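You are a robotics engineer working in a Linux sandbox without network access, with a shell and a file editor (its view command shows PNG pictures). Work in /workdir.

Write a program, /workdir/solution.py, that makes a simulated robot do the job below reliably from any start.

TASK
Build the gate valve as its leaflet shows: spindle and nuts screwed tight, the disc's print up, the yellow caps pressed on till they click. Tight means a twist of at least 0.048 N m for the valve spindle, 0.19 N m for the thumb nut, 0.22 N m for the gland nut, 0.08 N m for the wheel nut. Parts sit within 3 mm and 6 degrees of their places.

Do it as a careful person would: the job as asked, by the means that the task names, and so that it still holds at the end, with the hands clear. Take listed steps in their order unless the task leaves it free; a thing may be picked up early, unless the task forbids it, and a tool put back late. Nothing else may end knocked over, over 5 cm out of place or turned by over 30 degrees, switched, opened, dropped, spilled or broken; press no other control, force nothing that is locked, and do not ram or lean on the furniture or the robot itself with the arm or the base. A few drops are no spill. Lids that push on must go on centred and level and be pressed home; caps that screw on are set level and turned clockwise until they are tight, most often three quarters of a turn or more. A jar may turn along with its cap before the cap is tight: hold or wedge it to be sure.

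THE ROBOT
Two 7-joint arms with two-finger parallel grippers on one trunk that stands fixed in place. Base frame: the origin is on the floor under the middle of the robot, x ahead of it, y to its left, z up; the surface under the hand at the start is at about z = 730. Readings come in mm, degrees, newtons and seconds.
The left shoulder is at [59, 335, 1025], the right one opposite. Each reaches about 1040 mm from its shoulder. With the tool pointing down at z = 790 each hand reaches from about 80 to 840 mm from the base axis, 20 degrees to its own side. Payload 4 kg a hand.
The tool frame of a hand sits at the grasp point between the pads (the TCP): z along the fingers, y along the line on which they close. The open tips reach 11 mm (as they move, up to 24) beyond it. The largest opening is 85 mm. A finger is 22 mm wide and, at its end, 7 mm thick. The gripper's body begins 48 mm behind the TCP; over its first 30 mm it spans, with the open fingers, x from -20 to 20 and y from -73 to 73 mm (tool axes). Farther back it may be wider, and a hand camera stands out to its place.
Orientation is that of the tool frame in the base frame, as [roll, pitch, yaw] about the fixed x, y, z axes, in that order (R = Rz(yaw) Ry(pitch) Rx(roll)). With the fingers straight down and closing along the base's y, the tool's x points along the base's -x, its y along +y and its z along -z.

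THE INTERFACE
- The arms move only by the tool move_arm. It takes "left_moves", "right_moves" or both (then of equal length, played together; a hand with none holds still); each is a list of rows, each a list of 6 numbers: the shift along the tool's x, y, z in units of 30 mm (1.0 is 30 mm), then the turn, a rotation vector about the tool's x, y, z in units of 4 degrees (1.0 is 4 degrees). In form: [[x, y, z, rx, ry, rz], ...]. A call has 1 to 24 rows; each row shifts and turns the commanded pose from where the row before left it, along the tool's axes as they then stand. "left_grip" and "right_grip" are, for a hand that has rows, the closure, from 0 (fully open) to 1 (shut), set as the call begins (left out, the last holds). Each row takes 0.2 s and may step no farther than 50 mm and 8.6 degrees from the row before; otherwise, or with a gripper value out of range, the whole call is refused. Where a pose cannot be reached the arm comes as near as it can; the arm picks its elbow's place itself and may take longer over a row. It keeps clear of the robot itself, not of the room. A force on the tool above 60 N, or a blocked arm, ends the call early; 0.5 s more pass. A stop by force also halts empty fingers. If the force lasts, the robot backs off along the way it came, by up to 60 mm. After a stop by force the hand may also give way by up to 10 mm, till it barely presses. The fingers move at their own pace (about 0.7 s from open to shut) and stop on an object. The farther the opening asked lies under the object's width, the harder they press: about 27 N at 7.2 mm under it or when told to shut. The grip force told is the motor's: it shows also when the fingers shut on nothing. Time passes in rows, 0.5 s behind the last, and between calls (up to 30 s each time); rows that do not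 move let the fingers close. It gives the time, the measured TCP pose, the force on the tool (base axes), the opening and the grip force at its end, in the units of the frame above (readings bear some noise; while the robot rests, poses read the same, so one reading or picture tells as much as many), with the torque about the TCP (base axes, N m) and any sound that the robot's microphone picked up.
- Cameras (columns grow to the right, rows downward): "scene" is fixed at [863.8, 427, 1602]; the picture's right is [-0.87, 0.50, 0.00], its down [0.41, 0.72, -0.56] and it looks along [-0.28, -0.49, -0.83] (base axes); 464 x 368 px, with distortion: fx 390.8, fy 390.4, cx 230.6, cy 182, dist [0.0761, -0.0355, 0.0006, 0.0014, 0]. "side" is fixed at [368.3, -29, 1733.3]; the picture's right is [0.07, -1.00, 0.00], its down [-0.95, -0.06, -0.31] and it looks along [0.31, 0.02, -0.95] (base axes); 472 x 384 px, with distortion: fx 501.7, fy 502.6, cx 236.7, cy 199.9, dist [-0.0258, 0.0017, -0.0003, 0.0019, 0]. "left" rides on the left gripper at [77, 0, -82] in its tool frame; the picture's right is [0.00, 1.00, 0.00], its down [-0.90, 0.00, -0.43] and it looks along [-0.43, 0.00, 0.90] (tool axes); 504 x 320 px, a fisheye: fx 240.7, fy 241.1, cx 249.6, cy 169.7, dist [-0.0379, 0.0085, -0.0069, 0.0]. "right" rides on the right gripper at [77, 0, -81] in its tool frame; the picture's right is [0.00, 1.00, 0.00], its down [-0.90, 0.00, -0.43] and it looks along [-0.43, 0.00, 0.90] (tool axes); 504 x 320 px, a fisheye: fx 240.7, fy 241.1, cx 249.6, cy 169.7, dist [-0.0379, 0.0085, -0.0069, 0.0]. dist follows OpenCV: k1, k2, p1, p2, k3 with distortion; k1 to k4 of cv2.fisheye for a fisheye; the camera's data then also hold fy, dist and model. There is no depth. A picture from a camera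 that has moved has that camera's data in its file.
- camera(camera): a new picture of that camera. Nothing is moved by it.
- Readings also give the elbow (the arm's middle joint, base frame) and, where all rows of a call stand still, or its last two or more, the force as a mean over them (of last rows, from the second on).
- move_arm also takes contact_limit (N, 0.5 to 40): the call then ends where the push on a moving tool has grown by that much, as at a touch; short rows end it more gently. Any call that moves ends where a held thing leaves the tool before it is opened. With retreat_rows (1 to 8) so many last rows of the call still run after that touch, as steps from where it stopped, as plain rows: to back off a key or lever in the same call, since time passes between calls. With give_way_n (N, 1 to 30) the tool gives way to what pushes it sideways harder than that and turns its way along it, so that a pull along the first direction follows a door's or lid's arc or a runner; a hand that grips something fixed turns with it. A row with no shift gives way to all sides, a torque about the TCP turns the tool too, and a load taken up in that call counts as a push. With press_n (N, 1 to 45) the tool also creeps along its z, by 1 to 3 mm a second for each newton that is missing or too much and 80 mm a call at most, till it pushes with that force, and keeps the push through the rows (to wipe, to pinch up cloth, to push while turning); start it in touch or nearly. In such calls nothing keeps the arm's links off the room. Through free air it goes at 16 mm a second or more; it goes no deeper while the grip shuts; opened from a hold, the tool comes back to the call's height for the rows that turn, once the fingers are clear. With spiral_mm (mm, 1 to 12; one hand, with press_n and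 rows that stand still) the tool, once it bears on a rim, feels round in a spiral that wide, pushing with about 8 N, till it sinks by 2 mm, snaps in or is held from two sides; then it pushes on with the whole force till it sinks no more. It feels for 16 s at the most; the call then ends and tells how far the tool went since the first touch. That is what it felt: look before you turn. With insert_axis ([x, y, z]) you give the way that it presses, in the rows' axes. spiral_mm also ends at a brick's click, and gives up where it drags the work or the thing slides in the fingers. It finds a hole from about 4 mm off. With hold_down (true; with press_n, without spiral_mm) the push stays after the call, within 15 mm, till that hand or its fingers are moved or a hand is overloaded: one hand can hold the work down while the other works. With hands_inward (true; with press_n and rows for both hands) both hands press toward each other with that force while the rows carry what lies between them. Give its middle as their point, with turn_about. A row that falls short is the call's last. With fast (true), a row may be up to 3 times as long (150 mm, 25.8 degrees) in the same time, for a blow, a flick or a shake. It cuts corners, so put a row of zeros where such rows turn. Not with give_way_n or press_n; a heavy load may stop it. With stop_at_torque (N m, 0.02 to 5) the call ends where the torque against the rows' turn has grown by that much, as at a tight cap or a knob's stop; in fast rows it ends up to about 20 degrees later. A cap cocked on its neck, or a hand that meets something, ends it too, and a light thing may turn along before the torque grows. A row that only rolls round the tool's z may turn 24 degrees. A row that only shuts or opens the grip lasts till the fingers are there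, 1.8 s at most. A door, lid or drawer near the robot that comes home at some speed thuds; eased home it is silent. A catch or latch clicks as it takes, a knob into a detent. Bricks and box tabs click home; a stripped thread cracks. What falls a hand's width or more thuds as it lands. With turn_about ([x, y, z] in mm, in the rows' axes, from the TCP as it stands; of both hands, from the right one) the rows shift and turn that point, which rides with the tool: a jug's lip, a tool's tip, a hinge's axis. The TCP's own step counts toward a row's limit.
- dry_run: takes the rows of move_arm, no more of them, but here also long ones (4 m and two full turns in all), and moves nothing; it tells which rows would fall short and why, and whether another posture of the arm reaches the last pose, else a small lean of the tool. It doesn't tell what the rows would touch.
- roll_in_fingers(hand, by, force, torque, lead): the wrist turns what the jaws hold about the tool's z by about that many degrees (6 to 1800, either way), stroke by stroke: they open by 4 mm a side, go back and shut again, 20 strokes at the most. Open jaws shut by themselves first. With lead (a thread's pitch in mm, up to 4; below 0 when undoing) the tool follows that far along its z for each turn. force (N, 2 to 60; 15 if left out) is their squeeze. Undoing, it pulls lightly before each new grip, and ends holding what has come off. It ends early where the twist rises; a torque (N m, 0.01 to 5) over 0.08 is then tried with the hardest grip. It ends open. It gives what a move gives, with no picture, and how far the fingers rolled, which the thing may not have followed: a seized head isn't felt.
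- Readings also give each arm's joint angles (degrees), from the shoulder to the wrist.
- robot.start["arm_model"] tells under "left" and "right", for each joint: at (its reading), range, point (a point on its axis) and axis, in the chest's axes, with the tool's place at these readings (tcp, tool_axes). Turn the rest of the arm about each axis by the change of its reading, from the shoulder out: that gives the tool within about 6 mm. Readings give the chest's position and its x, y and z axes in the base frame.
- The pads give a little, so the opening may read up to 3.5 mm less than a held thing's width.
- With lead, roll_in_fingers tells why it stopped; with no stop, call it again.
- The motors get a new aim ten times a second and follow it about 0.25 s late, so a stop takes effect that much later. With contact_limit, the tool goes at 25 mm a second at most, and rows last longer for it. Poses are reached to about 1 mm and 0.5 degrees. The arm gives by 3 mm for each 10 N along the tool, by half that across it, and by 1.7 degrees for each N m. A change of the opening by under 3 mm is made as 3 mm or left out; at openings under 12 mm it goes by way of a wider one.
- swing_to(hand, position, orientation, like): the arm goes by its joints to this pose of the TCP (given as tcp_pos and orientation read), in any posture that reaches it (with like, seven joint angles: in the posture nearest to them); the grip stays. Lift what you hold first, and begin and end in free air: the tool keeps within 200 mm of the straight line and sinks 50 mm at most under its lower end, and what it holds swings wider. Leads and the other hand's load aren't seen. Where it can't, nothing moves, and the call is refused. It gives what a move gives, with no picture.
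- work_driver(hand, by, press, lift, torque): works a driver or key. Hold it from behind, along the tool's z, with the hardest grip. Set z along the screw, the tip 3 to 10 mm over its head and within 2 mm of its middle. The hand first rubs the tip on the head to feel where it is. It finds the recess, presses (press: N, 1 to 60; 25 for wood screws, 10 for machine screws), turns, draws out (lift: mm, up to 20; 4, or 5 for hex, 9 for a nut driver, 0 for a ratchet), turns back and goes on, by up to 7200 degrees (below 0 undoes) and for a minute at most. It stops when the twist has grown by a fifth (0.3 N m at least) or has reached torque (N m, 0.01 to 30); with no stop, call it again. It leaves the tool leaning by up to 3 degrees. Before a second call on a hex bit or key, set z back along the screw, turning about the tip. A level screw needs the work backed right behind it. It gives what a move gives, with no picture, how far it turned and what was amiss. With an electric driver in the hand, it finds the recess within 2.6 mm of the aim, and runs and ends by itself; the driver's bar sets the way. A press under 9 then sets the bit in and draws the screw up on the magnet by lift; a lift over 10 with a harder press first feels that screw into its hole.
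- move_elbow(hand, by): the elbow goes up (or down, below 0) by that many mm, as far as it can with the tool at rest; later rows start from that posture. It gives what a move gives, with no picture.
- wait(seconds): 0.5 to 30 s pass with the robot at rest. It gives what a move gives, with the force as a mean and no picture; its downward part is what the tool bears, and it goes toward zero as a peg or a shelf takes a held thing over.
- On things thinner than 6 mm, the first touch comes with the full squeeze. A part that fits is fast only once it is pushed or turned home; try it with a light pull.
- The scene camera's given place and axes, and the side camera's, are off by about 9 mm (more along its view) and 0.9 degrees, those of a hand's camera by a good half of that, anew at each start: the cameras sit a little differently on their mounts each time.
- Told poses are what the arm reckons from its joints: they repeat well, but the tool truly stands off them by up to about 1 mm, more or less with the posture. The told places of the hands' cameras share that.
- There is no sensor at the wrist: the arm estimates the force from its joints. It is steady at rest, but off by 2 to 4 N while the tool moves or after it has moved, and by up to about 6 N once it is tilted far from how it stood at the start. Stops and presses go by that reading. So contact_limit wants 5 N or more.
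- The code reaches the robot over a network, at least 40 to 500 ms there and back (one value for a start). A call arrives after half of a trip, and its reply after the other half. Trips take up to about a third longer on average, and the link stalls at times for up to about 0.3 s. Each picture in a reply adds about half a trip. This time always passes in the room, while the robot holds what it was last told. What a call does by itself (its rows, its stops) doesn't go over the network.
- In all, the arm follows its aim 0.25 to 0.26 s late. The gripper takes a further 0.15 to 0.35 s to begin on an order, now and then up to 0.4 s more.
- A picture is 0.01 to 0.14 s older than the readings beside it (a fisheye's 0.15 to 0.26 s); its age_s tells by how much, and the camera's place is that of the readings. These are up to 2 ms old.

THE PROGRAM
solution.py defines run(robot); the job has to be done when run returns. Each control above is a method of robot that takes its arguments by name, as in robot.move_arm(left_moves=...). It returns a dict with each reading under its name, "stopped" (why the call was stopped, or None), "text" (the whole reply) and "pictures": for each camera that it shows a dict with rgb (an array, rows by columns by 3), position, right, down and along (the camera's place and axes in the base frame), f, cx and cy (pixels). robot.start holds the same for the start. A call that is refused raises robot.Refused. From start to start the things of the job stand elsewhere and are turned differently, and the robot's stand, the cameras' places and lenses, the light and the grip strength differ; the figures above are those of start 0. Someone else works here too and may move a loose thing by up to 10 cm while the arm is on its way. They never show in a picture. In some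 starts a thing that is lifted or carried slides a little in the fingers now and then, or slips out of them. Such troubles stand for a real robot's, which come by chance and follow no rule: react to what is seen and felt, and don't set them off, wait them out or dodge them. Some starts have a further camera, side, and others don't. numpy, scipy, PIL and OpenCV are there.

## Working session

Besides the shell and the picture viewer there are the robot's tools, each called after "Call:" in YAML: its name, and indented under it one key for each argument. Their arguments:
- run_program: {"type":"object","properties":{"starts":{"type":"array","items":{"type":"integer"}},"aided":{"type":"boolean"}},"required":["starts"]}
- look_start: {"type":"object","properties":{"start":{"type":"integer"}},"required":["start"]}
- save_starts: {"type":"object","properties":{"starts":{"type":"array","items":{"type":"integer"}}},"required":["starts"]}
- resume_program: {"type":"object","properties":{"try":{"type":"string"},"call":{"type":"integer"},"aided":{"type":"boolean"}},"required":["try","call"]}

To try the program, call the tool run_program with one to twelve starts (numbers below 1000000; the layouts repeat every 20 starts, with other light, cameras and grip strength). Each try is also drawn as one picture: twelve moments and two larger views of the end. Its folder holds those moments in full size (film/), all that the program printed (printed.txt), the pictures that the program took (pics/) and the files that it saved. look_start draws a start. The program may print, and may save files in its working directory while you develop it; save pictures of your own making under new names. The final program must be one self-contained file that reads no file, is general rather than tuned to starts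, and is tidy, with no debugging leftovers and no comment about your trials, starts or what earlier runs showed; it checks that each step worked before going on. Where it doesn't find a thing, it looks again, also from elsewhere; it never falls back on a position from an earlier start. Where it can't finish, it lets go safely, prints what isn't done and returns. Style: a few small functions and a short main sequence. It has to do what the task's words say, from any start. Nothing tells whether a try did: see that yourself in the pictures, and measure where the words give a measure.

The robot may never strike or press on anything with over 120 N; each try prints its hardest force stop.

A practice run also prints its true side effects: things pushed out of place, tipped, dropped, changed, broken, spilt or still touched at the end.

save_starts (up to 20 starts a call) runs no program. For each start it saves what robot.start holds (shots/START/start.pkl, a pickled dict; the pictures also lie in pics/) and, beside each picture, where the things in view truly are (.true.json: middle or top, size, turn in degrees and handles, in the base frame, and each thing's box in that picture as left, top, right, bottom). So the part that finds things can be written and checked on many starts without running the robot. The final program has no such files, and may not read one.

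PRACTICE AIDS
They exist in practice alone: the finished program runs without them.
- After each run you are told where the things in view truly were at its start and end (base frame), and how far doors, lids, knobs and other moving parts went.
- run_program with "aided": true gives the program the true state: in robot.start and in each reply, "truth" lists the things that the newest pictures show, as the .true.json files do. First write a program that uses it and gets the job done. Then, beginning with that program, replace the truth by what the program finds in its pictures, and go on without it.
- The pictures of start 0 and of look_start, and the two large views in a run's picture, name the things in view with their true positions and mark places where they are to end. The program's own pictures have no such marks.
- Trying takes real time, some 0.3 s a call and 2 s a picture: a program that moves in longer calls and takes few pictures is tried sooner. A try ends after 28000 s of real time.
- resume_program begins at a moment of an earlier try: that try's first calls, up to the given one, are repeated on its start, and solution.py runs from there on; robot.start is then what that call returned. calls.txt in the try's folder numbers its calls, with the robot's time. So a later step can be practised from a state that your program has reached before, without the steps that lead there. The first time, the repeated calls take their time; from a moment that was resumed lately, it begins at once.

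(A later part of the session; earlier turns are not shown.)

Call:
run_program:
  starts: [54,55,56,57,58,59,60,61,62,63,64,65]
  aided: true

```text
start 54: the program ran to its end; ended at 2181 s after 978 calls; force stops 0; side effects: none; picture: runs/038_start54/film.png
truly, at the start (base frame, mm): gate wedge middle [724.0, 296.0, 785.0], turned -86.0 degrees; thrust washer middle [734.0, 183.0, 757.0], turned -86.0 degrees; bonnet gasket middle [570.0, 229.0, 758.0], turned -86.0 degrees; valve bonnet middle [604.0, 22.0, 762.0], turned -78.0 degrees; bonnet washer middle [766.0, -264.0, 757.0], turned -106.0 degrees; bonnet washer middle [714.0, -248.0, 757.0], turned -106.0 degrees; packing ring middle [648.0, 289.0, 757.0], turned -86.0 degrees; packing ring middle [652.0, 235.0, 757.0], turned -86.0 degrees; packing ring middle [657.0, 181.0, 757.0], turned -86.0 degrees; packing gland middle [661.0, -233.0, 754.0], turned -106.0 degrees; spare handwheel middle [576.0, -123.0, 734.0], turned -48.0 degrees; wheel disc middle [646.0, -284.0, 757.0], turned -106.0 degrees; valve spindle middle [730.0, 236.0, 807.0], turned -86.0 degrees; thumb nut middle [751.0, -315.0, 755.0], turned -106.0 degrees; stud cap middle [736.0, -367.0, 755.0], turned -106.0 degrees; thumb nut middle [698.0, -300.0, 755.0], turned -106.0 degrees
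truly, at the end (base frame, mm): gate wedge middle [740.0, -20.0, 787.0], turned -92.0 degrees; bonnet gasket middle [740.0, -21.0, 809.0], turned -90.0 degrees; valve bonnet middle [740.0, -21.0, 843.0], turned -90.0 degrees; packing ring middle [740.0, -21.0, 867.0], turned -96.0 degrees; packing ring middle [740.0, -20.0, 861.0], turned -85.0 degrees; packing gland middle [740.0, -21.0, 876.0], turned -109.0 degrees; spare handwheel middle [741.0, -21.0, 905.0], turned -91.0 degrees; wheel disc middle [741.0, -21.0, 910.0], turned -112.0 degrees; valve spindle middle [740.0, -21.0, 865.0], turned -92.0 degrees; thumb nut middle [740.0, -74.0, 829.0], turned -63.0 degrees; stud cap middle [740.0, -74.0, 846.0], turned -82.0 degrees; thumb nut middle [740.0, 34.0, 829.0], turned -170.0 degrees; stud cap middle [740.0, 34.0, 846.0], turned -147.0 degrees; gland nut middle [740.0, -21.0, 877.0], turned -62.0 degrees; wheel nut middle [741.0, -21.0, 917.0], turned -39.0 degrees; pegged parts board middle [670.0, -292.0, 745.0], turned -106.0 degrees
845 REFUSED swing_to it found no way there; nothing moved
end #978 t2181

start 55: the program ran to its end; ended at 2203 s after 991 calls; force stops 0; side effects: none; picture: runs/038_start55/film.png
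truly, at the start (base frame, mm): gate wedge middle [764.0, 313.0, 785.0], turned -91.0 degrees; thrust washer middle [763.0, 200.0, 757.0], turned -91.0 degrees; bonnet gasket middle [604.0, 262.0, 758.0], turned -91.0 degrees; valve bonnet middle [567.0, 15.0, 762.0], turned -95.0 degrees; bonnet washer middle [741.0, -232.0, 757.0], turned -80.0 degrees; bonnet washer middle [687.0, -241.0, 757.0], turned -80.0 degrees; packing ring middle [688.0, 314.0, 757.0], turned -91.0 degrees; packing ring middle [687.0, 260.0, 757.0], turned -91.0 degrees; packing ring middle [686.0, 206.0, 757.0], turned -91.0 degrees; packing gland middle [633.0, -251.0, 754.0], turned -80.0 degrees; spare handwheel middle [566.0, -121.0, 734.0], turned -105.0 degrees; wheel disc middle [642.0, -304.0, 757.0], turned -80.0 degrees; valve spindle middle [764.0, 253.0, 807.0], turned -91.0 degrees; thumb nut middle [751.0, -285.0, 755.0], turned -80.0 degrees; stud cap middle [760.0, -338.0, 755.0], turned -80.0 degrees; thumb nut middle [696.0, -295.0, 755.0], turned -80.0 degrees
truly, at the end (base frame, mm): gate wedge middle [740.0, -20.0, 787.0], turned -92.0 degrees; bonnet gasket middle [740.0, -20.0, 809.0], turned -90.0 degrees; valve bonnet middle [740.0, -21.0, 843.0], turned -90.0 degrees; packing ring middle [740.0, -21.0, 867.0], turned -103.0 degrees; packing ring middle [740.0, -21.0, 861.0], turned -99.0 degrees; packing gland middle [740.0, -21.0, 876.0], turned -84.0 degrees; spare handwheel middle [740.0, -21.0, 905.0], turned -93.0 degrees; wheel disc middle [739.0, -21.0, 910.0], turned -86.0 degrees; valve spindle middle [740.0, -21.0, 865.0], turned -92.0 degrees; thumb nut middle [740.0, -74.0, 829.0], turned -38.0 degrees; stud cap middle [740.0, -74.0, 846.0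], turned -56.0 degrees; thumb nut middle [740.0, 34.0, 829.0], turned -142.0 degrees; stud cap middle [740.0, 34.0, 846.0], turned -143.0 degrees; gland nut middle [740.0, -21.0, 877.0], turned -38.0 degrees; wheel nut middle [740.0, -21.0, 917.0], turned -36.0 degrees; pegged parts board middle [667.0, -300.0, 745.0], turned -80.0 degrees
#448 the fingers did not get down to the thumb nut 2; trying again
end #991 t2203

start 56: the program ran to its end; ended at 557 s after 331 calls; force stops 0; side effects: none; picture: runs/038_start56/film.png
truly, at the start (base frame, mm): gate wedge middle [788.0, 299.0, 785.0], turned -108.0 degrees; thrust washer middle [756.0, 190.0, 757.0], turned -108.0 degrees; bonnet gasket middle [621.0, 294.0, 758.0], turned -108.0 degrees; valve bonnet middle [589.0, 49.0, 762.0], turned -103.0 degrees; bonnet washer middle [765.0, -208.0, 757.0], turned -91.0 degrees; bonnet washer middle [710.0, -207.0, 757.0], turned -91.0 degrees; packing ring middle [716.0, 320.0, 757.0], turned -108.0 degrees; packing ring middle [700.0, 269.0, 757.0], turned -108.0 degrees; packing ring middle [684.0, 217.0, 757.0], turned -108.0 degrees; packing gland middle [655.0, -206.0, 754.0], turned -91.0 degrees; spare handwheel middle [638.0, -98.0, 734.0], turned -77.0 degrees; wheel disc middle [654.0, -260.0, 757.0], turned -91.0 degrees; valve spindle middle [772.0, 241.0, 807.0], turned -108.0 degrees; thumb nut middle [764.0, -262.0, 755.0], turned -91.0 degrees; stud cap middle [764.0, -316.0, 755.0], turned -91.0 degrees; thumb nut middle [709.0, -261.0, 755.0], turned -91.0 degrees
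truly, at the end (base frame, mm): gate wedge middle [740.0, -21.0, 787.0], turned -90.0 degrees; thrust washer middle [756.0, 190.0, 757.0], turned -108.0 degrees; bonnet gasket middle [621.0, 294.0, 758.0], turned -108.0 degrees; valve bonnet middle [589.0, 49.0, 762.0], turned -103.0 degrees; bonnet washer middle [765.0, -208.0, 757.0], turned -91.0 degrees; bonnet washer middle [710.0, -207.0, 757.0], turned -91.0 degrees; packing ring middle [716.0, 320.0, 757.0], turned -108.0 degrees; packing ring middle [700.0, 269.0, 757.0], turned -108.0 degrees; packing ring middle [684.0, 217.0, 757.0], turned -108.0 degrees; packing gland middle [655.0, -206.0, 754.0], turned -91.0 degrees; spare handwheel middle [638.0, -98.0, 734.0], turned -77.0 degrees; wheel disc middle [654.0, -260.0, 757.0], turned -91.0 degrees; valve spindle middle [761.0, 206.0, 770.0], turned 118.0 degrees; thumb nut middle [764.0, -262.0, 755.0], turned -91.0 degrees; stud cap middle [764.0, -316.0, 755.0], turned -91.0 degrees; thumb nut middle [709.0, -261.0, 755.0], turned -91.0 degrees
#82 the spindle slipped out of the fingers; trying again
174 REFUSED swing_to it found no way there; nothing moved
#178 the spindle was not seen from close by; trying again
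186 REFUSED swing_to it found no way there; nothing moved
199 REFUSED swing_to it found no way there; nothing moved
213 REFUSED swing_to it found no way there; nothing moved
228 REFUSED swing_to it found no way there; nothing moved
242 REFUSED swing_to it found no way there; nothing moved
#247 the spindle was not seen from close by; trying again
255 REFUSED swing_to it found no way there; nothing moved
269 REFUSED swing_to it found no way there; nothing moved
304 REFUSED swing_to it found no way there; nothing moved
318 REFUSED swing_to it found no way there; nothing moved
#324 the spindle was not seen from close by
#326 Stopped: the spindle could not be put on. Not done: spindle, gasket, thrust washer, bonnet, washer 1, washer 2, thumb nut 1, thumb nut 2, cap 1, cap 2, packing ring 1, packing ring 2, packing ring 3, gland, gland nut, handwheel, disc, wheel nut.
end #331 t556

start 57: the program ran to its end; ended at 2169 s after 996 calls; force stops 0; side effects: none; picture: runs/038_start57/film.png
truly, at the start (base frame, mm): gate wedge middle [752.0, 279.0, 785.0], turned -109.0 degrees; thrust washer middle [717.0, 171.0, 757.0], turned -109.0 degrees; bonnet gasket middle [584.0, 277.0, 758.0], turned -109.0 degrees; valve bonnet middle [635.0, 13.0, 762.0], turned -86.0 degrees; bonnet washer middle [758.0, -212.0, 757.0], turned -89.0 degrees; bonnet washer middle [703.0, -212.0, 757.0], turned -89.0 degrees; packing ring middle [680.0, 302.0, 757.0], turned -109.0 degrees; packing ring middle [663.0, 251.0, 757.0], turned -109.0 degrees; packing ring middle [646.0, 199.0, 757.0], turned -109.0 degrees; packing gland middle [648.0, -213.0, 754.0], turned -89.0 degrees; spare handwheel middle [553.0, -103.0, 734.0], turned -75.0 degrees; wheel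 disc middle [649.0, -267.0, 757.0], turned -89.0 degrees; valve spindle middle [734.0, 221.0, 807.0], turned -109.0 degrees; thumb nut middle [759.0, -266.0, 755.0], turned -89.0 degrees; stud cap middle [759.0, -320.0, 755.0], turned -89.0 degrees; thumb nut middle [704.0, -266.0, 755.0], turned -89.0 degrees
truly, at the end (base frame, mm): gate wedge middle [740.0, -20.0, 787.0], turned -92.0 degrees; thrust washer middle [741.0, -20.0, 835.0], turned -90.0 degrees; bonnet gasket middle [740.0, -20.0, 809.0], turned -90.0 degrees; valve bonnet middle [740.0, -20.0, 843.0], turned -90.0 degrees; bonnet washer middle [740.0, -74.0, 821.0], turned -64.0 degrees; bonnet washer middle [740.0, 33.0, 821.0], turned -155.0 degrees; packing ring middle [740.0, -20.0, 867.0], turned -120.0 degrees; packing ring middle [740.0, -20.0, 861.0], turned -122.0 degrees; packing ring middle [740.0, -20.0, 855.0], turned -127.0 degrees; packing gland middle [740.0, -20.0, 876.0], turned -117.0 degrees; spare handwheel middle [740.0, -20.0, 904.0], turned -91.0 degrees; wheel disc middle [740.0, -21.0, 910.0], turned -92.0 degrees; valve spindle middle [740.0, -20.0, 865.0], turned -92.0 degrees; thumb nut middle [740.0, -74.0, 829.0], turned -55.0 degrees; stud cap middle [740.0, -74.0, 846.0], turned -63.0 degrees; thumb nut middle [740.0, 34.0, 829.0], turned -162.0 degrees
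#448 the place for the thumb nut 2 is not as it should be; trying again
end #996 t2169

start 58: the program ran to its end; ended at 2354 s after 970 calls; force stops 0; side effects: none; picture: runs/038_start58/film.png
truly, at the start (base frame, mm): gate wedge middle [769.0, 275.0, 785.0], turned -108.0 degrees; thrust washer middle [735.0, 167.0, 757.0], turned -108.0 degrees; bonnet gasket middle [601.0, 272.0, 758.0], turned -108.0 degrees; valve bonnet middle [599.0, 24.0, 762.0], turned -78.0 degrees; bonnet washer middle [718.0, -199.0, 757.0], turned -78.0 degrees; bonnet washer middle [664.0, -211.0, 757.0], turned -78.0 degrees; packing ring middle [697.0, 298.0, 757.0], turned -108.0 degrees; packing ring middle [680.0, 246.0, 757.0], turned -108.0 degrees; packing ring middle [663.0, 195.0, 757.0], turned -108.0 degrees; packing gland middle [610.0, -222.0, 754.0], turned -78.0 degrees; spare handwheel middle [576.0, -104.0, 734.0], turned -67.0 degrees; wheel disc middle [621.0, -275.0, 757.0], turned -78.0 degrees; valve spindle middle [752.0, 218.0, 807.0], turned -108.0 degrees; thumb nut middle [729.0, -252.0, 755.0], turned -78.0 degrees; stud cap middle [740.0, -305.0, 755.0], turned -78.0 degrees; thumb nut middle [675.0, -263.0, 755.0], turned -78.0 degrees
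truly, at the end (base frame, mm): gate wedge middle [740.0, -20.0, 787.0], turned -92.0 degrees; thrust washer middle [740.0, -20.0, 835.0], turned -77.0 degrees; bonnet gasket middle [740.0, -20.0, 809.0], turned -90.0 degrees; valve bonnet middle [740.0, -20.0, 843.0], turned -91.0 degrees; packing ring middle [740.0, -20.0, 867.0], turned -122.0 degrees; packing ring middle [740.0, -20.0, 861.0], turned -122.0 degrees; packing ring middle [740.0, -20.0, 855.0], turned -125.0 degrees; packing gland middle [740.0, -20.0, 876.0], turned -81.0 degrees; spare handwheel middle [740.0, -21.0, 904.0], turned -92.0 degrees; wheel disc middle [740.0, -20.0, 910.0], turned -82.0 degrees; valve spindle middle [740.0, -20.0, 865.0], turned -92.0 degrees; thumb nut middle [740.0, -74.0, 829.0], turned -32.0 degrees; stud cap middle [740.0, -74.0, 846.0], turned -79.0 degrees; thumb nut middle [740.0, 34.0, 829.0], turned -140.0 degrees; stud cap middle [740.0, 34.0, 846.0], turned -142.0 degrees; gland nut middle [740.0, -20.0, 877.0], turned -32.0 degrees
end #970 t2354

start 59: the program ran to its end; ended at 571 s after 328 calls; force stops 0; side effects: none; picture: runs/038_start59/film.png
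truly, at the start (base frame, mm): gate wedge middle [770.0, 309.0, 785.0], turned -101.0 degrees; thrust washer middle [751.0, 198.0, 757.0], turned -101.0 degrees; bonnet gasket middle [604.0, 284.0, 758.0], turned -101.0 degrees; valve bonnet middle [639.0, 73.0, 762.0], turned -85.0 degrees; bonnet washer middle [728.0, -208.0, 757.0], turned -76.0 degrees; bonnet washer middle [674.0, -222.0, 757.0], turned -76.0 degrees; packing ring middle [696.0, 322.0, 757.0], turned -101.0 degrees; packing ring middle [686.0, 269.0, 757.0], turned -101.0 degrees; packing ring middle [676.0, 216.0, 757.0], turned -101.0 degrees; packing gland middle [621.0, -235.0, 754.0], turned -76.0 degrees; spare handwheel middle [578.0, -90.0, 734.0], turned -75.0 degrees; wheel disc middle [634.0, -287.0, 757.0], turned -76.0 degrees; valve spindle middle [761.0, 250.0, 807.0], turned -101.0 degrees; thumb nut middle [741.0, -260.0, 755.0], turned -76.0 degrees; stud cap middle [754.0, -313.0, 755.0], turned -76.0 degrees; thumb nut middle [688.0, -274.0, 755.0], turned -76.0 degrees
truly, at the end (base frame, mm): gate wedge middle [740.0, -21.0, 787.0], turned -90.0 degrees; thrust washer middle [751.0, 198.0, 757.0], turned -101.0 degrees; bonnet gasket middle [604.0, 284.0, 758.0], turned -101.0 degrees; valve bonnet middle [639.0, 73.0, 762.0], turned -85.0 degrees; bonnet washer middle [728.0, -208.0, 757.0], turned -76.0 degrees; bonnet washer middle [674.0, -222.0, 757.0], turned -76.0 degrees; packing ring middle [696.0, 322.0, 757.0], turned -101.0 degrees; packing ring middle [686.0, 269.0, 757.0], turned -101.0 degrees; packing ring middle [676.0, 216.0, 757.0], turned -101.0 degrees; packing gland middle [621.0, -235.0, 754.0], turned -76.0 degrees; spare handwheel middle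 [578.0, -90.0, 734.0], turned -75.0 degrees; wheel disc middle [634.0, -287.0, 757.0], turned -76.0 degrees; valve spindle middle [761.0, 250.0, 807.0], turned -101.0 degrees; thumb nut middle [741.0, -260.0, 755.0], turned -76.0 degrees; stud cap middle [754.0, -313.0, 755.0], turned -76.0 degrees; thumb nut middle [688.0, -274.0, 755.0], turned -76.0 degrees
#110 the fingers missed the spindle; trying again
#190 the spindle was not seen from close by; trying again
264 REFUSED swing_to it found no way there; nothing moved
#268 the spindle was not seen from close by; trying again
276 REFUSED swing_to it found no way there; nothing moved
286 REFUSED swing_to it found no way there; nothing moved
#321 the fingers missed the spindle
#323 Stopped: the spindle could not be put on. Not done: spindle, gasket, thrust washer, bonnet, washer 1, washer 2, thumb nut 1, thumb nut 2, cap 1, cap 2, packing ring 1, packing ring 2, packing ring 3, gland, gland nut, handwheel, disc, wheel nut.
end #328 t571

start 60: the program ran to its end; ended at 3092 s after 1252 calls; force stops 0; side effects: none; picture: runs/038_start60/film.png
truly, at the start (base frame, mm): gate wedge middle [735.0, 276.0, 785.0], turned -96.0 degrees; thrust washer middle [724.0, 163.0, 757.0], turned -96.0 degrees; bonnet gasket middle [571.0, 238.0, 758.0], turned -96.0 degrees; valve bonnet middle [621.0, 33.0, 762.0], turned -76.0 degrees; bonnet washer middle [744.0, -276.0, 757.0], turned -110.0 degrees; bonnet washer middle [692.0, -257.0, 757.0], turned -110.0 degrees; packing ring middle [660.0, 283.0, 757.0], turned -96.0 degrees; packing ring middle [654.0, 229.0, 757.0], turned -96.0 degrees; packing ring middle [648.0, 176.0, 757.0], turned -96.0 degrees; packing gland middle [640.0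, -238.0, 754.0], turned -110.0 degrees; spare handwheel middle [611.0, -122.0, 734.0], turned -49.0 degrees; wheel disc middle [622.0, -288.0, 757.0], turned -110.0 degrees; valve spindle middle [730.0, 216.0, 807.0], turned -96.0 degrees; thumb nut middle [725.0, -326.0, 755.0], turned -110.0 degrees; stud cap middle [706.0, -377.0, 755.0], turned -110.0 degrees; thumb nut middle [673.0, -307.0, 755.0], turned -110.0 degrees
truly, at the end (base frame, mm): gate wedge middle [740.0, -20.0, 787.0], turned -92.0 degrees; thrust washer middle [741.0, -20.0, 835.0], turned -104.0 degrees; bonnet gasket middle [740.0, -20.0, 809.0], turned -90.0 degrees; valve bonnet middle [740.0, -20.0, 843.0], turned -90.0 degrees; bonnet washer middle [740.0, -74.0, 821.0], turned -96.0 degrees; bonnet washer middle [741.0, 33.0, 821.0], turned -156.0 degrees; packing ring middle [740.0, -20.0, 867.0], turned -100.0 degrees; packing ring middle [740.0, -20.0, 861.0], turned -95.0 degrees; packing ring middle [740.0, -20.0, 855.0], turned -109.0 degrees; packing gland middle [740.0, -20.0, 876.0], turned -114.0 degrees; spare handwheel middle [741.0, -21.0, 904.0], turned -97.0 degrees; wheel disc middle [740.0, -21.0, 910.0], turned -118.0 degrees; valve spindle middle [740.0, -20.0, 865.0], turned -97.0 degrees; thumb nut middle [740.0, -74.0, 829.0], turned -65.0 degrees; stud cap middle [740.0, -74.0, 846.0], turned -87.0 degrees; thumb nut middle [740.0, 34.0, 829.0], turned -170.0 degrees
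#84 the spindle has slid in the fingers; trying again
#339 the bonnet does not go on; trying again
#461 the bonnet does not go on; trying again
end #1252 t3092

start 61: the program ran to its end; ended at 2174 s after 971 calls; force stops 0; side effects: none; picture: runs/038_start61/film.png
truly, at the start (base frame, mm): gate wedge middle [742.0, 285.0, 785.0], turned -84.0 degrees; thrust washer middle [755.0, 173.0, 757.0], turned -84.0 degrees; bonnet gasket middle [590.0, 214.0, 758.0], turned -84.0 degrees; valve bonnet middle [592.0, 30.0, 762.0], turned -103.0 degrees; bonnet washer middle [758.0, -195.0, 757.0], turned -91.0 degrees; bonnet washer middle [703.0, -194.0, 757.0], turned -91.0 degrees; packing ring middle [667.0, 277.0, 757.0], turned -84.0 degrees; packing ring middle [673.0, 223.0, 757.0], turned -84.0 degrees; packing ring middle [678.0, 169.0, 757.0], turned -84.0 degrees; packing gland middle [648.0, -194.0, 754.0], turned -91.0 degrees; spare handwheel middle [554.0, -97.0, 734.0], turned -79.0 degrees; wheel disc middle [647.0, -248.0, 757.0], turned -91.0 degrees; valve spindle middle [750.0, 226.0, 807.0], turned -84.0 degrees; thumb nut middle [757.0, -249.0, 755.0], turned -91.0 degrees; stud cap middle [757.0, -303.0, 755.0], turned -91.0 degrees; thumb nut middle [702.0, -248.0, 755.0], turned -91.0 degrees
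truly, at the end (base frame, mm): gate wedge middle [740.0, -20.0, 787.0], turned -92.0 degrees; thrust washer middle [740.0, -20.0, 835.0], turned -98.0 degrees; bonnet gasket middle [739.0, -20.0, 809.0], turned -90.0 degrees; valve bonnet middle [740.0, -20.0, 843.0], turned -90.0 degrees; packing ring middle [739.0, -20.0, 867.0], turned -99.0 degrees; packing ring middle [739.0, -20.0, 861.0], turned -97.0 degrees; packing ring middle [740.0, -20.0, 855.0], turned -91.0 degrees; packing gland middle [739.0, -20.0, 876.0], turned -117.0 degrees; spare handwheel middle [739.0, -21.0, 904.0], turned -92.0 degrees; wheel disc middle [738.0, -20.0, 910.0], turned -92.0 degrees; valve spindle middle [739.0, -20.0, 865.0], turned -92.0 degrees; thumb nut middle [740.0, -74.0, 829.0], turned -41.0 degrees; stud cap middle [740.0, -74.0, 846.0], turned -63.0 degrees; thumb nut middle [740.0, 34.0, 829.0], turned -150.0 degrees; stud cap middle [740.0, 34.0, 846.0], turned -153.0 degrees; gland nut middle [740.0, -20.0, 877.0], turned -36.0 degrees
end #971 t2174

start 62: the program ran to its end; ended at 2232 s after 1066 calls; force stops 0; side effects: none; picture: runs/038_start62/film.png
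truly, at the start (base frame, mm): gate wedge middle [747.0, 306.0, 785.0], turned -95.0 degrees; thrust washer middle [739.0, 194.0, 757.0], turned -95.0 degrees; bonnet gasket middle [584.0, 266.0, 758.0], turned -95.0 degrees; valve bonnet middle [589.0, 18.0, 762.0], turned -79.0 degrees; bonnet washer middle [727.0, -223.0, 757.0], turned -83.0 degrees; bonnet washer middle [672.0, -230.0, 757.0], turned -83.0 degrees; packing ring middle [672.0, 312.0, 757.0], turned -95.0 degrees; packing ring middle [667.0, 258.0, 757.0], turned -95.0 degrees; packing ring middle [662.0, 205.0, 757.0], turned -95.0 degrees; packing gland middle [618.0, -236.0, 754.0], turned -83.0 degrees; spare handwheel middle [578.0, -124.0, 734.0], turned -96.0 degrees; wheel disc middle [624.0, -290.0, 757.0], turned -83.0 degrees; valve spindle middle [743.0, 246.0, 807.0], turned -95.0 degrees; thumb nut middle [733.0, -277.0, 755.0], turned -83.0 degrees; stud cap middle [740.0, -331.0, 755.0], turned -83.0 degrees; thumb nut middle [679.0, -284.0, 755.0], turned -83.0 degrees
truly, at the end (base frame, mm): gate wedge middle [740.0, -20.0, 787.0], turned -92.0 degrees; thrust washer middle [740.0, -20.0, 835.0], turned -112.0 degrees; bonnet gasket middle [740.0, -20.0, 809.0], turned -90.0 degrees; valve bonnet middle [740.0, -20.0, 843.0], turned -90.0 degrees; bonnet washer middle [739.0, -75.0, 821.0], turned -94.0 degrees; bonnet washer middle [740.0, 34.0, 821.0], turned -155.0 degrees; packing ring middle [740.0, -20.0, 867.0], turned -96.0 degrees; packing ring middle [740.0, -20.0, 861.0], turned -103.0 degrees; packing ring middle [740.0, -20.0, 855.0], turned -99.0 degrees; packing gland middle [740.0, -20.0, 876.0], turned -85.0 degrees; spare handwheel middle [740.0,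 -21.0, 904.0], turned -96.0 degrees; wheel disc middle [739.0, -20.0, 910.0], turned -88.0 degrees; valve spindle middle [740.0, -20.0, 865.0], turned -97.0 degrees; thumb nut middle [740.0, -74.0, 829.0], turned -44.0 degrees; stud cap middle [740.0, -74.0, 846.0], turned -57.0 degrees; thumb nut middle [740.0, 34.0, 829.0], turned -153.0 degrees
#145 the spindle was not seen from close by; trying again
#846 the gland nut slipped out of the fingers; trying again
#906 FAILED gland nut the fingers lost the gland nut
end #1066 t2232

start 63: the program ran to its end; ended at 2222 s after 982 calls; force stops 0; side effects: none; picture: runs/038_start63/film.png
truly, at the start (base frame, mm): gate wedge middle [769.0, 284.0, 785.0], turned -90.0 degrees; thrust washer middle [769.0, 171.0, 757.0], turned -90.0 degrees; bonnet gasket middle [610.0, 230.0, 758.0], turned -90.0 degrees; valve bonnet middle [616.0, 26.0, 762.0], turned -88.0 degrees; bonnet washer middle [789.0, -250.0, 757.0], turned -93.0 degrees; bonnet washer middle [734.0, -248.0, 757.0], turned -93.0 degrees; packing ring middle [693.0, 284.0, 757.0], turned -90.0 degrees; packing ring middle [693.0, 230.0, 757.0], turned -90.0 degrees; packing ring middle [692.0, 176.0, 757.0], turned -90.0 degrees; packing gland middle [679.0, -245.0, 754.0], turned -93.0 degrees; spare handwheel middle [563.0, -108.0, 734.0], turned -68.0 degrees; wheel disc middle [676.0, -299.0, 757.0], turned -93.0 degrees; valve spindle middle [770.0, 224.0, 807.0], turned -90.0 degrees; thumb nut middle [786.0, -304.0, 755.0], turned -93.0 degrees; stud cap middle [783.0, -358.0, 755.0], turned -93.0 degrees; thumb nut middle [731.0, -301.0, 755.0], turned -93.0 degrees
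truly, at the end (base frame, mm): gate wedge middle [740.0, -20.0, 787.0], turned -92.0 degrees; bonnet gasket middle [740.0, -19.0, 809.0], turned -90.0 degrees; valve bonnet middle [740.0, -20.0, 843.0], turned -90.0 degrees; packing ring middle [740.0, -20.0, 867.0], turned -103.0 degrees; packing gland middle [740.0, -20.0, 876.0], turned -94.0 degrees; spare handwheel middle [740.0, -21.0, 905.0], turned -91.0 degrees; wheel disc middle [740.0, -21.0, 910.0], turned -97.0 degrees; valve spindle middle [740.0, -20.0, 865.0], turned -92.0 degrees; thumb nut middle [740.0, -74.0, 829.0], turned -55.0 degrees; stud cap middle [740.0, -74.0, 846.0], turned -68.0 degrees; thumb nut middle [740.0, 34.0, 829.0], turned -162.0 degrees; stud cap middle [740.0, 34.0, 846.0], turned -130.0 degrees; gland nut middle [740.0, -20.0, 877.0], turned -52.0 degrees; wheel nut middle [740.0, -21.0, 917.0], turned -49.0 degrees; pegged parts board middle [701.0, -300.0, 745.0], turned -93.0 degrees; slotted parts board middle [685.0, 230.0, 752.0], turned -90.0 degrees
end #982 t2222

start 64: the program ran to its end; ended at 2432 s after 1092 calls; force stops 0; side effects: none; picture: runs/038_start64/film.png
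truly, at the start (base frame, mm): gate wedge middle [742.0, 274.0, 785.0], turned -98.0 degrees; thrust washer middle [729.0, 162.0, 757.0], turned -98.0 degrees; bonnet gasket middle [578.0, 241.0, 758.0], turned -98.0 degrees; valve bonnet middle [590.0, 39.0, 762.0], turned -95.0 degrees; bonnet washer middle [761.0, -268.0, 757.0], turned -100.0 degrees; bonnet washer middle [707.0, -259.0, 757.0], turned -100.0 degrees; packing ring middle [667.0, 283.0, 757.0], turned -98.0 degrees; packing ring middle [660.0, 230.0, 757.0], turned -98.0 degrees; packing ring middle [653.0, 176.0, 757.0], turned -98.0 degrees; packing gland middle [653.0, -249.0, 754.0], turned -100.0 degrees; spare handwheel middle [609.0, -159.0, 734.0], turned -88.0 degrees; wheel disc middle [643.0, -302.0, 757.0], turned -100.0 degrees; valve spindle middle [736.0, 215.0, 807.0], turned -98.0 degrees; thumb nut middle [752.0, -322.0, 755.0], turned -100.0 degrees; stud cap middle [742.0, -375.0, 755.0], turned -100.0 degrees; thumb nut middle [698.0, -312.0, 755.0], turned -100.0 degrees
truly, at the end (base frame, mm): gate wedge middle [740.0, -20.0, 787.0], turned -92.0 degrees; thrust washer middle [740.0, -21.0, 835.0], turned -94.0 degrees; bonnet gasket middle [729.0, -21.0, 809.0], turned -78.0 degrees; valve bonnet middle [740.0, -20.0, 843.0], turned -90.0 degrees; bonnet washer middle [740.0, -74.0, 821.0], turned -94.0 degrees; bonnet washer middle [740.0, 35.0, 821.0], turned -140.0 degrees; packing ring middle [740.0, -20.0, 867.0], turned -108.0 degrees; packing ring middle [740.0, -20.0, 861.0], turned -113.0 degrees; packing ring middle [740.0, -20.0, 855.0], turned -101.0 degrees; packing gland middle [740.0, -20.0, 876.0], turned -101.0 degrees; spare handwheel middle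 [740.0, -20.0, 904.0], turned -91.0 degrees; wheel disc middle [739.0, -21.0, 910.0], turned -105.0 degrees; valve spindle middle [740.0, -20.0, 865.0], turned -92.0 degrees; thumb nut middle [740.0, -74.0, 829.0], turned -53.0 degrees; stud cap middle [740.0, -74.0, 846.0], turned -75.0 degrees; thumb nut middle [740.0, 34.0, 829.0], turned 145.0 degrees
160 REFUSED swing_to it found no way there; nothing moved
#318 the bonnet does not go on; trying again
#932 FAILED gland nut the fingers lost the gland nut
end #1092 t2432

start 65: the program ran to its end; ended at 2137 s after 952 calls; force stops 0; side effects: none; picture: runs/038_start65/film.png
truly, at the start (base frame, mm): gate wedge middle [789.0, 281.0, 785.0], turned -120.0 degrees; thrust washer middle [733.0, 183.0, 757.0], turned -120.0 degrees; bonnet gasket middle [624.0, 314.0, 758.0], turned -120.0 degrees; valve bonnet middle [595.0, 26.0, 762.0], turned -90.0 degrees; bonnet washer middle [789.0, -318.0, 757.0], turned -128.0 degrees; bonnet washer middle [746.0, -284.0, 757.0], turned -128.0 degrees; packing ring middle [723.0, 319.0, 757.0], turned -120.0 degrees; packing ring middle [696.0, 272.0, 757.0], turned -120.0 degrees; packing ring middle [668.0, 225.0, 757.0], turned -120.0 degrees; packing gland middle [702.0, -250.0, 754.0], turned -128.0 degrees; spare handwheel middle [592.0, -112.0, 734.0], turned -62.0 degrees; wheel disc middle [669.0, -293.0, 757.0], turned -128.0 degrees; valve spindle middle [760.0, 229.0, 807.0], turned -120.0 degrees; thumb nut middle [756.0, -361.0, 755.0], turned -128.0 degrees; stud cap middle [722.0, -403.0, 755.0], turned -128.0 degrees; thumb nut middle [712.0, -327.0, 755.0], turned -128.0 degrees
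truly, at the end (base frame, mm): gate wedge middle [740.0, -20.0, 787.0], turned -92.0 degrees; thrust washer middle [739.0, -20.0, 835.0], turned -137.0 degrees; bonnet gasket middle [739.0, -20.0, 809.0], turned 90.0 degrees; valve bonnet middle [739.0, -20.0, 843.0], turned -90.0 degrees; packing ring middle [739.0, -20.0, 867.0], turned -124.0 degrees; packing ring middle [739.0, -20.0, 861.0], turned -143.0 degrees; packing ring middle [739.0, -20.0, 855.0], turned -120.0 degrees; packing gland middle [739.0, -20.0, 876.0], turned -129.0 degrees; spare handwheel middle [739.0, -21.0, 904.0], turned -91.0 degrees; wheel disc middle [738.0, -20.0, 910.0], turned -111.0 degrees; valve spindle middle [739.0, -20.0, 865.0], turned -91.0 degrees; thumb nut middle [740.0, -74.0, 829.0], turned -67.0 degrees; stud cap middle [740.0, -74.0, 846.0], turned -103.0 degrees; thumb nut middle [740.0, 34.0, 829.0], turned 161.0 degrees; stud cap middle [740.0, 34.0, 846.0], turned -166.0 degrees; gland nut middle [739.0, -20.0, 877.0], turned -81.0 degrees
#788 FAILED gland nut the fingers lost the gland nut
end #952 t2136
```

```bash
cd /workdir; cat tools/seg.py tools/tr.py; for s in 56 59; do echo == $s; cat runs/038_start$s/trace.txt | head -60 | cut -c1-200; done
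```

```text
import sys,re
# seg.py run from to : compact trace
r=sys.argv[1]; a,b=int(sys.argv[2]),int(sys.argv[3])
for l in open(f'/workdir/runs/{r}/trace.txt'):
    n=int(l.split()[0][1:])
    if a<=n<=b:
        l=re.sub(r' t\d+','',l.strip(),count=1); l=re.sub(r'\s+',' ',l); l=l.replace('[ ','[').replace(' ]',']').replace('lower ','').replace('search ','').replace(' 0. 0.]',']')
        l=re.sub(r'(\d\.\d)\d',r'\1',l) if 'xy' in l else l
        print(l[:130])
import sys,glob,pickle
# tr.py run name-part from to : truth of parts at each look
r,name=sys.argv[1:3]; a,b=(int(x) for x in sys.argv[3:5]); last=None
for f in sorted(glob.glob(f'/workdir/runs/{r}/t[0-9]*.pkl')):
    n=int(f[-8:-4])
    if a<=n<=b:
        s=[(x['name'][-7:],*[int(c) for c in x['centre']],int(x['yaw']),x['tilt']) for x in pickle.load(open(f,'rb')) if any(k in x['name'] for k in name.split(','))]
        if s and s!=last: print(n,s); last=s
== 56
#10 t25 search survey v10 d[15.92 -3.49  0.   -1.11] s0.45
#22 t45 search survey v22 d[-2.83 -6.    0.   -0.37] s0.45
#22 t45 calibrate True mount[ -6.45   0.95 -11.77   0.29  -0.06  -0.09] tray[ 678.54 -261.17  748.     -0.77] valve[739.44 -20.69 730.    -0.04]
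#29 t56 search survey v29 d[ 34.43  12.18   0.   -16.41] s0.84
#41 t76 search survey v41 d[1.7  4.85 0.   1.07] s0.84
#41 t76 calibrate True mount[ 2.01  1.49 -2.33 -0.21  0.1   1.05] tray[691.89 272.71 748.   -17.47] valve[740.39 -18.94 730.     0.09]
#41 t76 ==== 0 wedge
#45 t82 search take_aim v45 d[-0.69  0.02  0.    0.  ] s0.91
#50 t92 search approach v50 d[ 0.42 -0.02  0.    0.  ] s0.93
#55 t100 fetch wedge w18.4 h-44 point[-46.65  -0.    72.31] later-27
#57 t104 fit v57 d[ 0.35 -0.09  0.    0.  ] s0.97
#63 t114 lower descend z802.5 (+0.5) xy[ 0.53 -0.21] F[-2.4 -0.1 -1.6]
#64 t118 lower descend z749.9 (+1.9) xy[-0.18 -0.97] F[-1.1  1.   0.1]
#67 t121 search check_seat v67 d[-2.2 -0.5  0.   0. ] s0.93
#67 t121 ==== 1 spindle
#71 t127 search take_aim v71 d[-2.14 -0.54  0.    0.  ] s1.00
#76 t136 search approach v76 d[-0.04 -0.08  0.    0.  ] s0.93
#81 t145 fetch spindle w10.0 h-17 point[-57.96  -0.    85.93] later0
#82 t147 PRINT the spindle slipped out of the fingers; trying again
#88 t155 search take_aim v88 d[-2.15 -0.26  0.    0.  ] s0.96
#93 t164 search approach v93 d[-0.46  0.63  0.    0.  ] s0.52
#112 t190 find spindle [706.46 326.64 748.     0.  ]
#117 t197 search approach v117 d[ 8.15 -4.65  0.    0.  ] s0.63
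#136 t220 find spindle [691.52 278.84 748.     0.  ]
#141 t229 search approach v141 d[ 7.44 -7.12  0.    0.  ] s0.63
#148 t237 find spindle [746.99 197.35 748.     0.  ]
#153 t244 search approach v153 d[ 6.53 -5.22  0.    0.  ] s0.59
#172 t272 find spindle [939.36  82.27 730.     0.  ]
#178 t283 search approach v178 d[ 4.7  -6.07  0.    0.  ] s0.48
#178 t283 PRINT the spindle was not seen from close by; trying again
#184 t294 search take_aim v184 d[-2.3  -0.45  0.    0.  ] s0.93
#190 t305 search approach v190 d[-1.3   5.83  0.    0.  ] s0.44
#197 t320 find spindle [1027.88  109.57  730.      0.  ]
#204 t330 search approach v204 d[-3.38 -6.59  0.    0.  ] s0.63
#211 t343 find spindle [1074.1   44.5  730.     0. ]
#219 t357 search approach v219 d[-5.23 -7.18  0.    0.  ] s0.22
#226 t370 find spindle [1109.96  167.39  730.      0.  ]
#233 t383 search approach v233 d[-8.53 -3.23  0.    0.  ] s0.04
#240 t397 find spindle [1095.59   75.31  730.      0.  ]
#247 t410 search approach v247 d[ 0.   -7.12  0.    0.  ] s0.00
#247 t410 PRINT the spindle was not seen from close by; trying again
#253 t422 search take_aim v253 d[-2.51 -0.47  0.    0.  ] s0.96
#260 t435 search approach v260 d[ 4.11 -0.78  0.    0.  ] s0.63
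#267 t447 find spindle [1099.81  134.88  730.      0.  ]
#274 t460 search approach v274 d[-2.55  6.68  0.    0.  ] s0.04
#290 t487 find spindle [885.82  41.63 730.     0.  ]
#295 t494 search approach v295 d[ 3.47 -1.98  0.    0.  ] s0.67
#302 t506 find spindle [1002.88   86.61  730.      0.  ]
#309 t517 search approach v309 d[-4.95  6.19  0.    0.  ] s0.19
#316 t529 find spindle [1083.33   68.91  730.      0.  ]
#324 t544 search approach v324 d[-8.91  6.9   0.    0.  ] s0.48
#324 t544 PRINT the spindle was not seen from close by
#326 t548 PRINT Stopped: the spindle could not be put on. Not done: spindle, gasket, thrust washer, bonnet, washer 1, washer 2, thumb nut 1, thumb nut 2, cap 1, cap 2, packing ring 1, packing ring 2, 
== 59
#10 t25 search survey v10 d[  2.17 -18.89   0.    14.49] s0.93
#22 t48 search survey v22 d[ 2.74 -2.82  0.    0.34] s0.87
#22 t48 calibrate True mount[-0.9   2.08  0.12 -0.17 -0.33  0.28] tray[ 658.71 -281.15  748.     14.25] valve[740.49 -19.77 730.    -0.08]
#29 t61 search survey v29 d[ 13.45   5.78   0.   -10.41] s0.57
#41 t83 search survey v41 d[-3.44  1.61  0.   -0.23] s0.51
#41 t83 calibrate True mount[ 2.16 -0.05 -6.98  0.77 -0.47  0.12] tray[678.15 271.3  748.   -10.59] valve[740.29 -19.61 730.     0.04]
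#41 t83 ==== 0 wedge
#45 t90 search take_aim v45 d[-0.59 -0.11  0.    0.  ] s0.91
#50 t99 search approach v50 d[ 0.26 -0.34  0.    0.  ] s0.82
#55 t108 fetch wedge w18.5 h-37 point[-46.14   0.    71.4 ] later-27
#57 t111 fit v57 d[ 0.03 -0.69  0.    0.  ] s0.85
#63 t121 lower descend z802.3 (+0.3) xy[ 0.27 -0.33] F[-3.1 -0.4 -5.3]
#64 t126 lower descend z749.7 (+1.7) xy[ 0.27 -1.09] F[-1.9 -0.1 -3.8]
#67 t129 search check_seat v67 d[-0.81 -0.5   0.    0.  ] s1.00
#67 t129 ==== 1 spindle
#71 t135 search take_aim v71 d[-0.49 -0.83  0.    0.  ] s0.98
#76 t145 search approach v76 d[ 2.7  -0.27  0.    0.  ] s0.48
#80 t150 find spindle [760.57 250.72 748.     0.  ]
#85 t160 search approach v85 d[ 0.13 -0.51  0.    0.  ] s0.67
#101 t184 find spindle [687.65 329.44 748.     0.  ]
#106 t195 search approach v106 d[ 7.62 -7.43  0.    0.  ] s0.73
#110 t203 PRINT the fingers missed the spindle; trying again
#116 t213 search take_aim v116 d[-0.43 -0.89  0.    0.  ] s1.00
#121 t221 search approach v121 d[ 0.51 -0.15  0.    0.  ] s0.63
#125 t227 find spindle [759.91 251.31 748.     0.  ]
#130 t235 search approach v130 d[-1.62 -2.4   0.    0.  ] s0.59
#146 t260 find spindle [687.37 329.6  748.     0.  ]
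#151 t269 search approach v151 d[ 7.67 -6.7   0.    0.  ] s0.58
#167 t295 find spindle [678.19 280.44 748.     0.  ]
#172 t306 search approach v172 d[ 3.49 -6.03  0.    0.  ] s0.33
#185 t327 find spindle [762.21 237.71 748.     0.  ]
#190 t337 search approach v190 d[3.63 2.55 0.   0.  ] s0.48
#190 t337 PRINT the spindle was not seen from close by; trying again
#196 t345 search take_aim v196 d[-0.39 -0.74  0.    0.  ] s1.00
#201 t355 search approach v201 d[7.41 6.85 0.   0.  ] s0.67
#205 t360 find spindle [760.68 250.6  748.     0.  ]
#210 t368 search approach v210 d[ 4.68 -0.68  0.    0.  ] s0.52
#226 t395 find spindle [687.88 329.59 748.     0.  ]
#231 t404 search approach v231 d[ 7.94 -5.47  0.    0.  ] s0.52
#244 t424 find spindle [761.62 237.66 748.     0.  ]
#249 t434 search approach v249 d[2.84 7.21 0.   0.  ] s0.59
#262 t454 find spindle [890.87 -15.59 730.     0.  ]
#268 t464 search approach v268 d[ 3.17 -3.09  0.    0.  ] s0.67
#268 t464 PRINT the spindle was not seen from close by; trying again
#274 t476 search take_aim v274 d[-0.53 -0.95  0.    0.  ] s0.98
#280 t488 search approach v280 d[ 2.88 -2.6   0.    0.  ] s0.67
#284 t495 find spindle [919.3   64.42 730.     0.  ]
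#290 t505 search approach v290 d[-4.61 -5.11  0.    0.  ] s0.44
#300 t522 find spindle [760.16 250.67 748.     0.  ]
#305 t533 search approach v305 d[ 0.07 -2.29  0.    0.  ] s0.52
#312 t543 find spindle [641.15  78.67 730.     0.  ]
#317 t551 search approach v317 d[-6.03 -5.77  0.    0.  ] s0.74
#321 t559 PRINT the fingers missed the spindle
#323 t562 PRINT Stopped: the spindle could not be put on. Not done: spindle, gasket, thrust washer, bonnet, washer 1, washer 2, thumb nut 1, thumb nut 2, cap 1, cap 2, packing ring 1, packing ring 2, 
```

View /workdir/runs/038_start56/film.png

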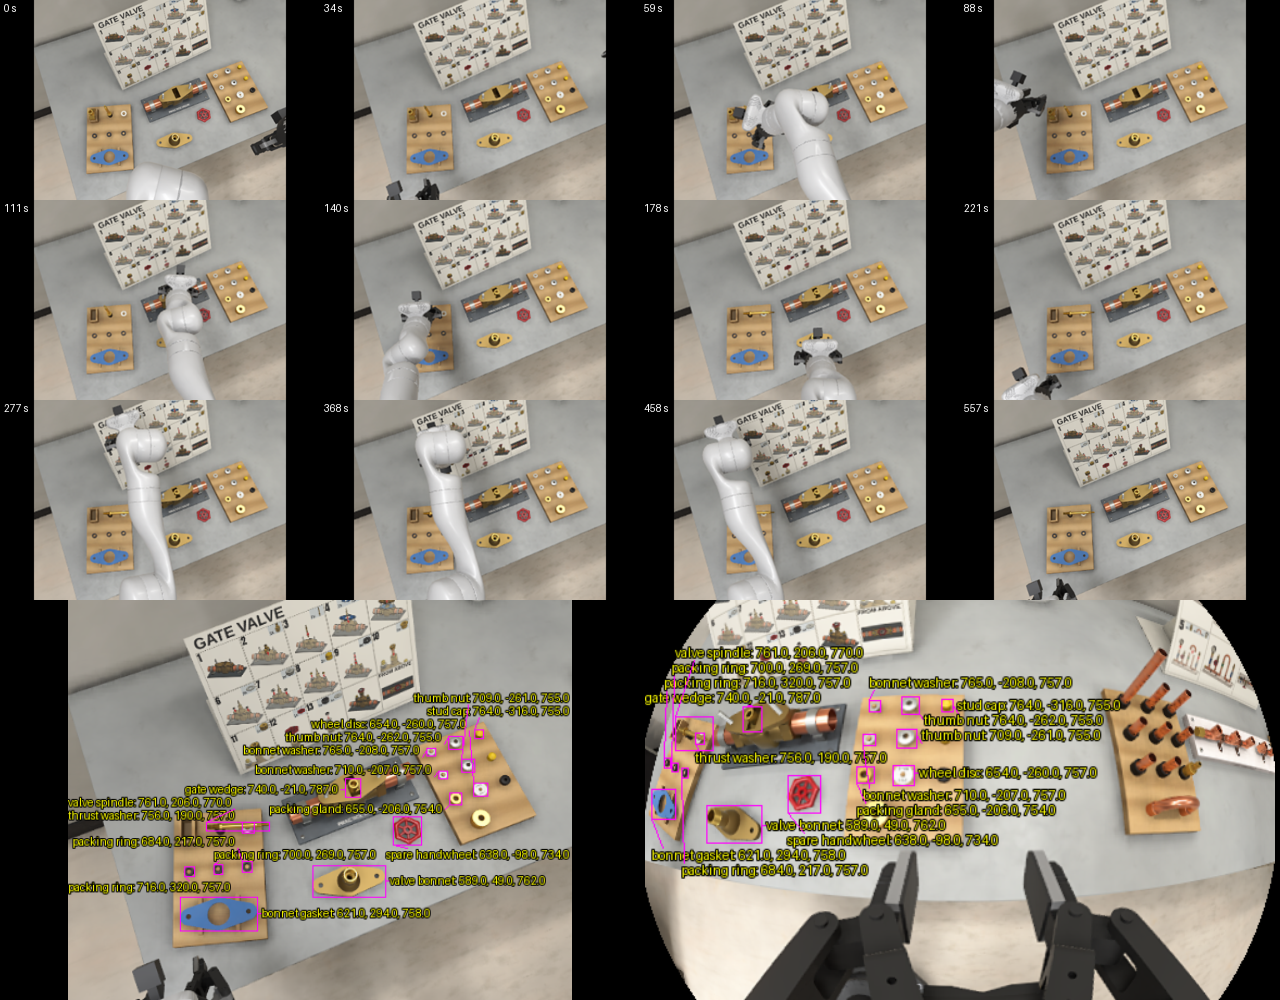

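```bash
cd /workdir; python3 tools/seg.py 038_start62 835 910; echo; python3 tools/seg.py 038_start64 900 935; echo; python3 tools/seg.py 038_start65 760 790; for s in 62 64 65; do grep -n "" runs/038_start$s/log.txt | head -3; done
```

```text
#836 take_aim v836 d[-0.31 0.3] s0.78
#836 bright_spot v836 d[0. -0.4] c61
#841 approach v841 d[-0.49 0.46] s1.00
#846 PRINT the gland nut slipped out of the fingers; trying again
#852 take_aim v852 d[-0.18 0.69] s0.76
#852 bright_spot v852 d[-0.2 -0.6] c59
#857 approach v857 d[-2.04 -1.84] s1.00
#862 fetch gland nut w33.3 h20 point[-14.16 -0. 29.55] later90
#864 fit v864 d[0.03 -0.36] s0.87
#870 descend z919.2 (+0.2) xy[-0.1 0.2] F[3.7 -0.8 1.3]
#871 descend z875.5 (+5.0) xy[0.0 0.5] F[2.6 -3.9 5.9]
#906 PRINT FAILED gland nut the fingers lost the gland nut
#908 ==== 16 handwheel

#932 PRINT FAILED gland nut the fingers lost the gland nut
#934 ==== 16 handwheel

#788 PRINT FAILED gland nut the fingers lost the gland nut
#790 ==== 16 handwheel
1:1 t2.6 move_arm left 22 {} p 489.0 293.0 1054.8 o 161.8 -11.3 115.2 F -1.0 -0.3 0.0 T -0.14 -0.01 0.01 w 85.1 g 0.0 q -27 56 -109 94 71 117 176
2:2 t11.7 swing_to left 0 {} p 512.2 339.6 1004.3 o -179.8 -38.0 0.1 F -1.6 -1.5 -0.6 T 0.17 -0.13 0.03 w 85.1 g 0.1 q -12 3 -10 126 -2 13 3
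3:3 t12.7 move_arm left 2 {} p 512.1 339.7 1004.2 o -179.7 -38.0 0.1 F -1.9 -1.6 -0.5 T 0.19 -0.17 0.04 w 85.1 g 0.1 q -12 3 -10 126 -2 13 3
1:1 t3.0 move_arm left 22 {} p 499.3 272.6 1031.6 o 161.1 -12.4 111.8 F 1.9 0.3 0.0 T 0.01 0.17 0.15 w 85.0 g 0.0 q -22 59 -107 95 75 117 176
2:2 t12.3 swing_to left 0 {} p 512.6 339.9 1004.6 o -179.9 -37.9 0.0 F -1.4 0.6 -2.1 T 0.07 -0.36 -0.20 w 85.0 g 0.1 q -11 3 -9 126 -4 13 5
3:3 t13.3 move_arm left 2 {} p 512.6 339.8 1004.5 o -179.8 -37.9 -0.1 F -1.5 0.7 -2.1 T 0.06 -0.35 -0.19 w 85.0 g 0.0 q -11 3 -9 126 -3 13 5
1:1 t3.2 move_arm left 22 {} p 463.9 251.0 1035.8 o 160.2 -15.4 103.6 F -1.4 -0.8 0.3 T 0.21 -0.20 0.09 w 85.1 g 0.1 q -20 57 -109 101 71 117 175
2:2 t12.4 swing_to left 0 {} p 512.9 339.6 1004.3 o -179.9 -37.9 -0.3 F -0.4 -1.7 -0.1 T 0.41 -0.22 0.24 w 85.1 g 0.0 q -14 3 -12 126 -4 13 6
3:3 t13.4 move_arm left 2 {} p 512.9 339.6 1004.1 o -179.9 -37.9 -0.3 F -0.4 -1.7 0.0 T 0.41 -0.19 0.24 w 85.1 g 0.1 q -14 3 -12 126 -4 13 6
```

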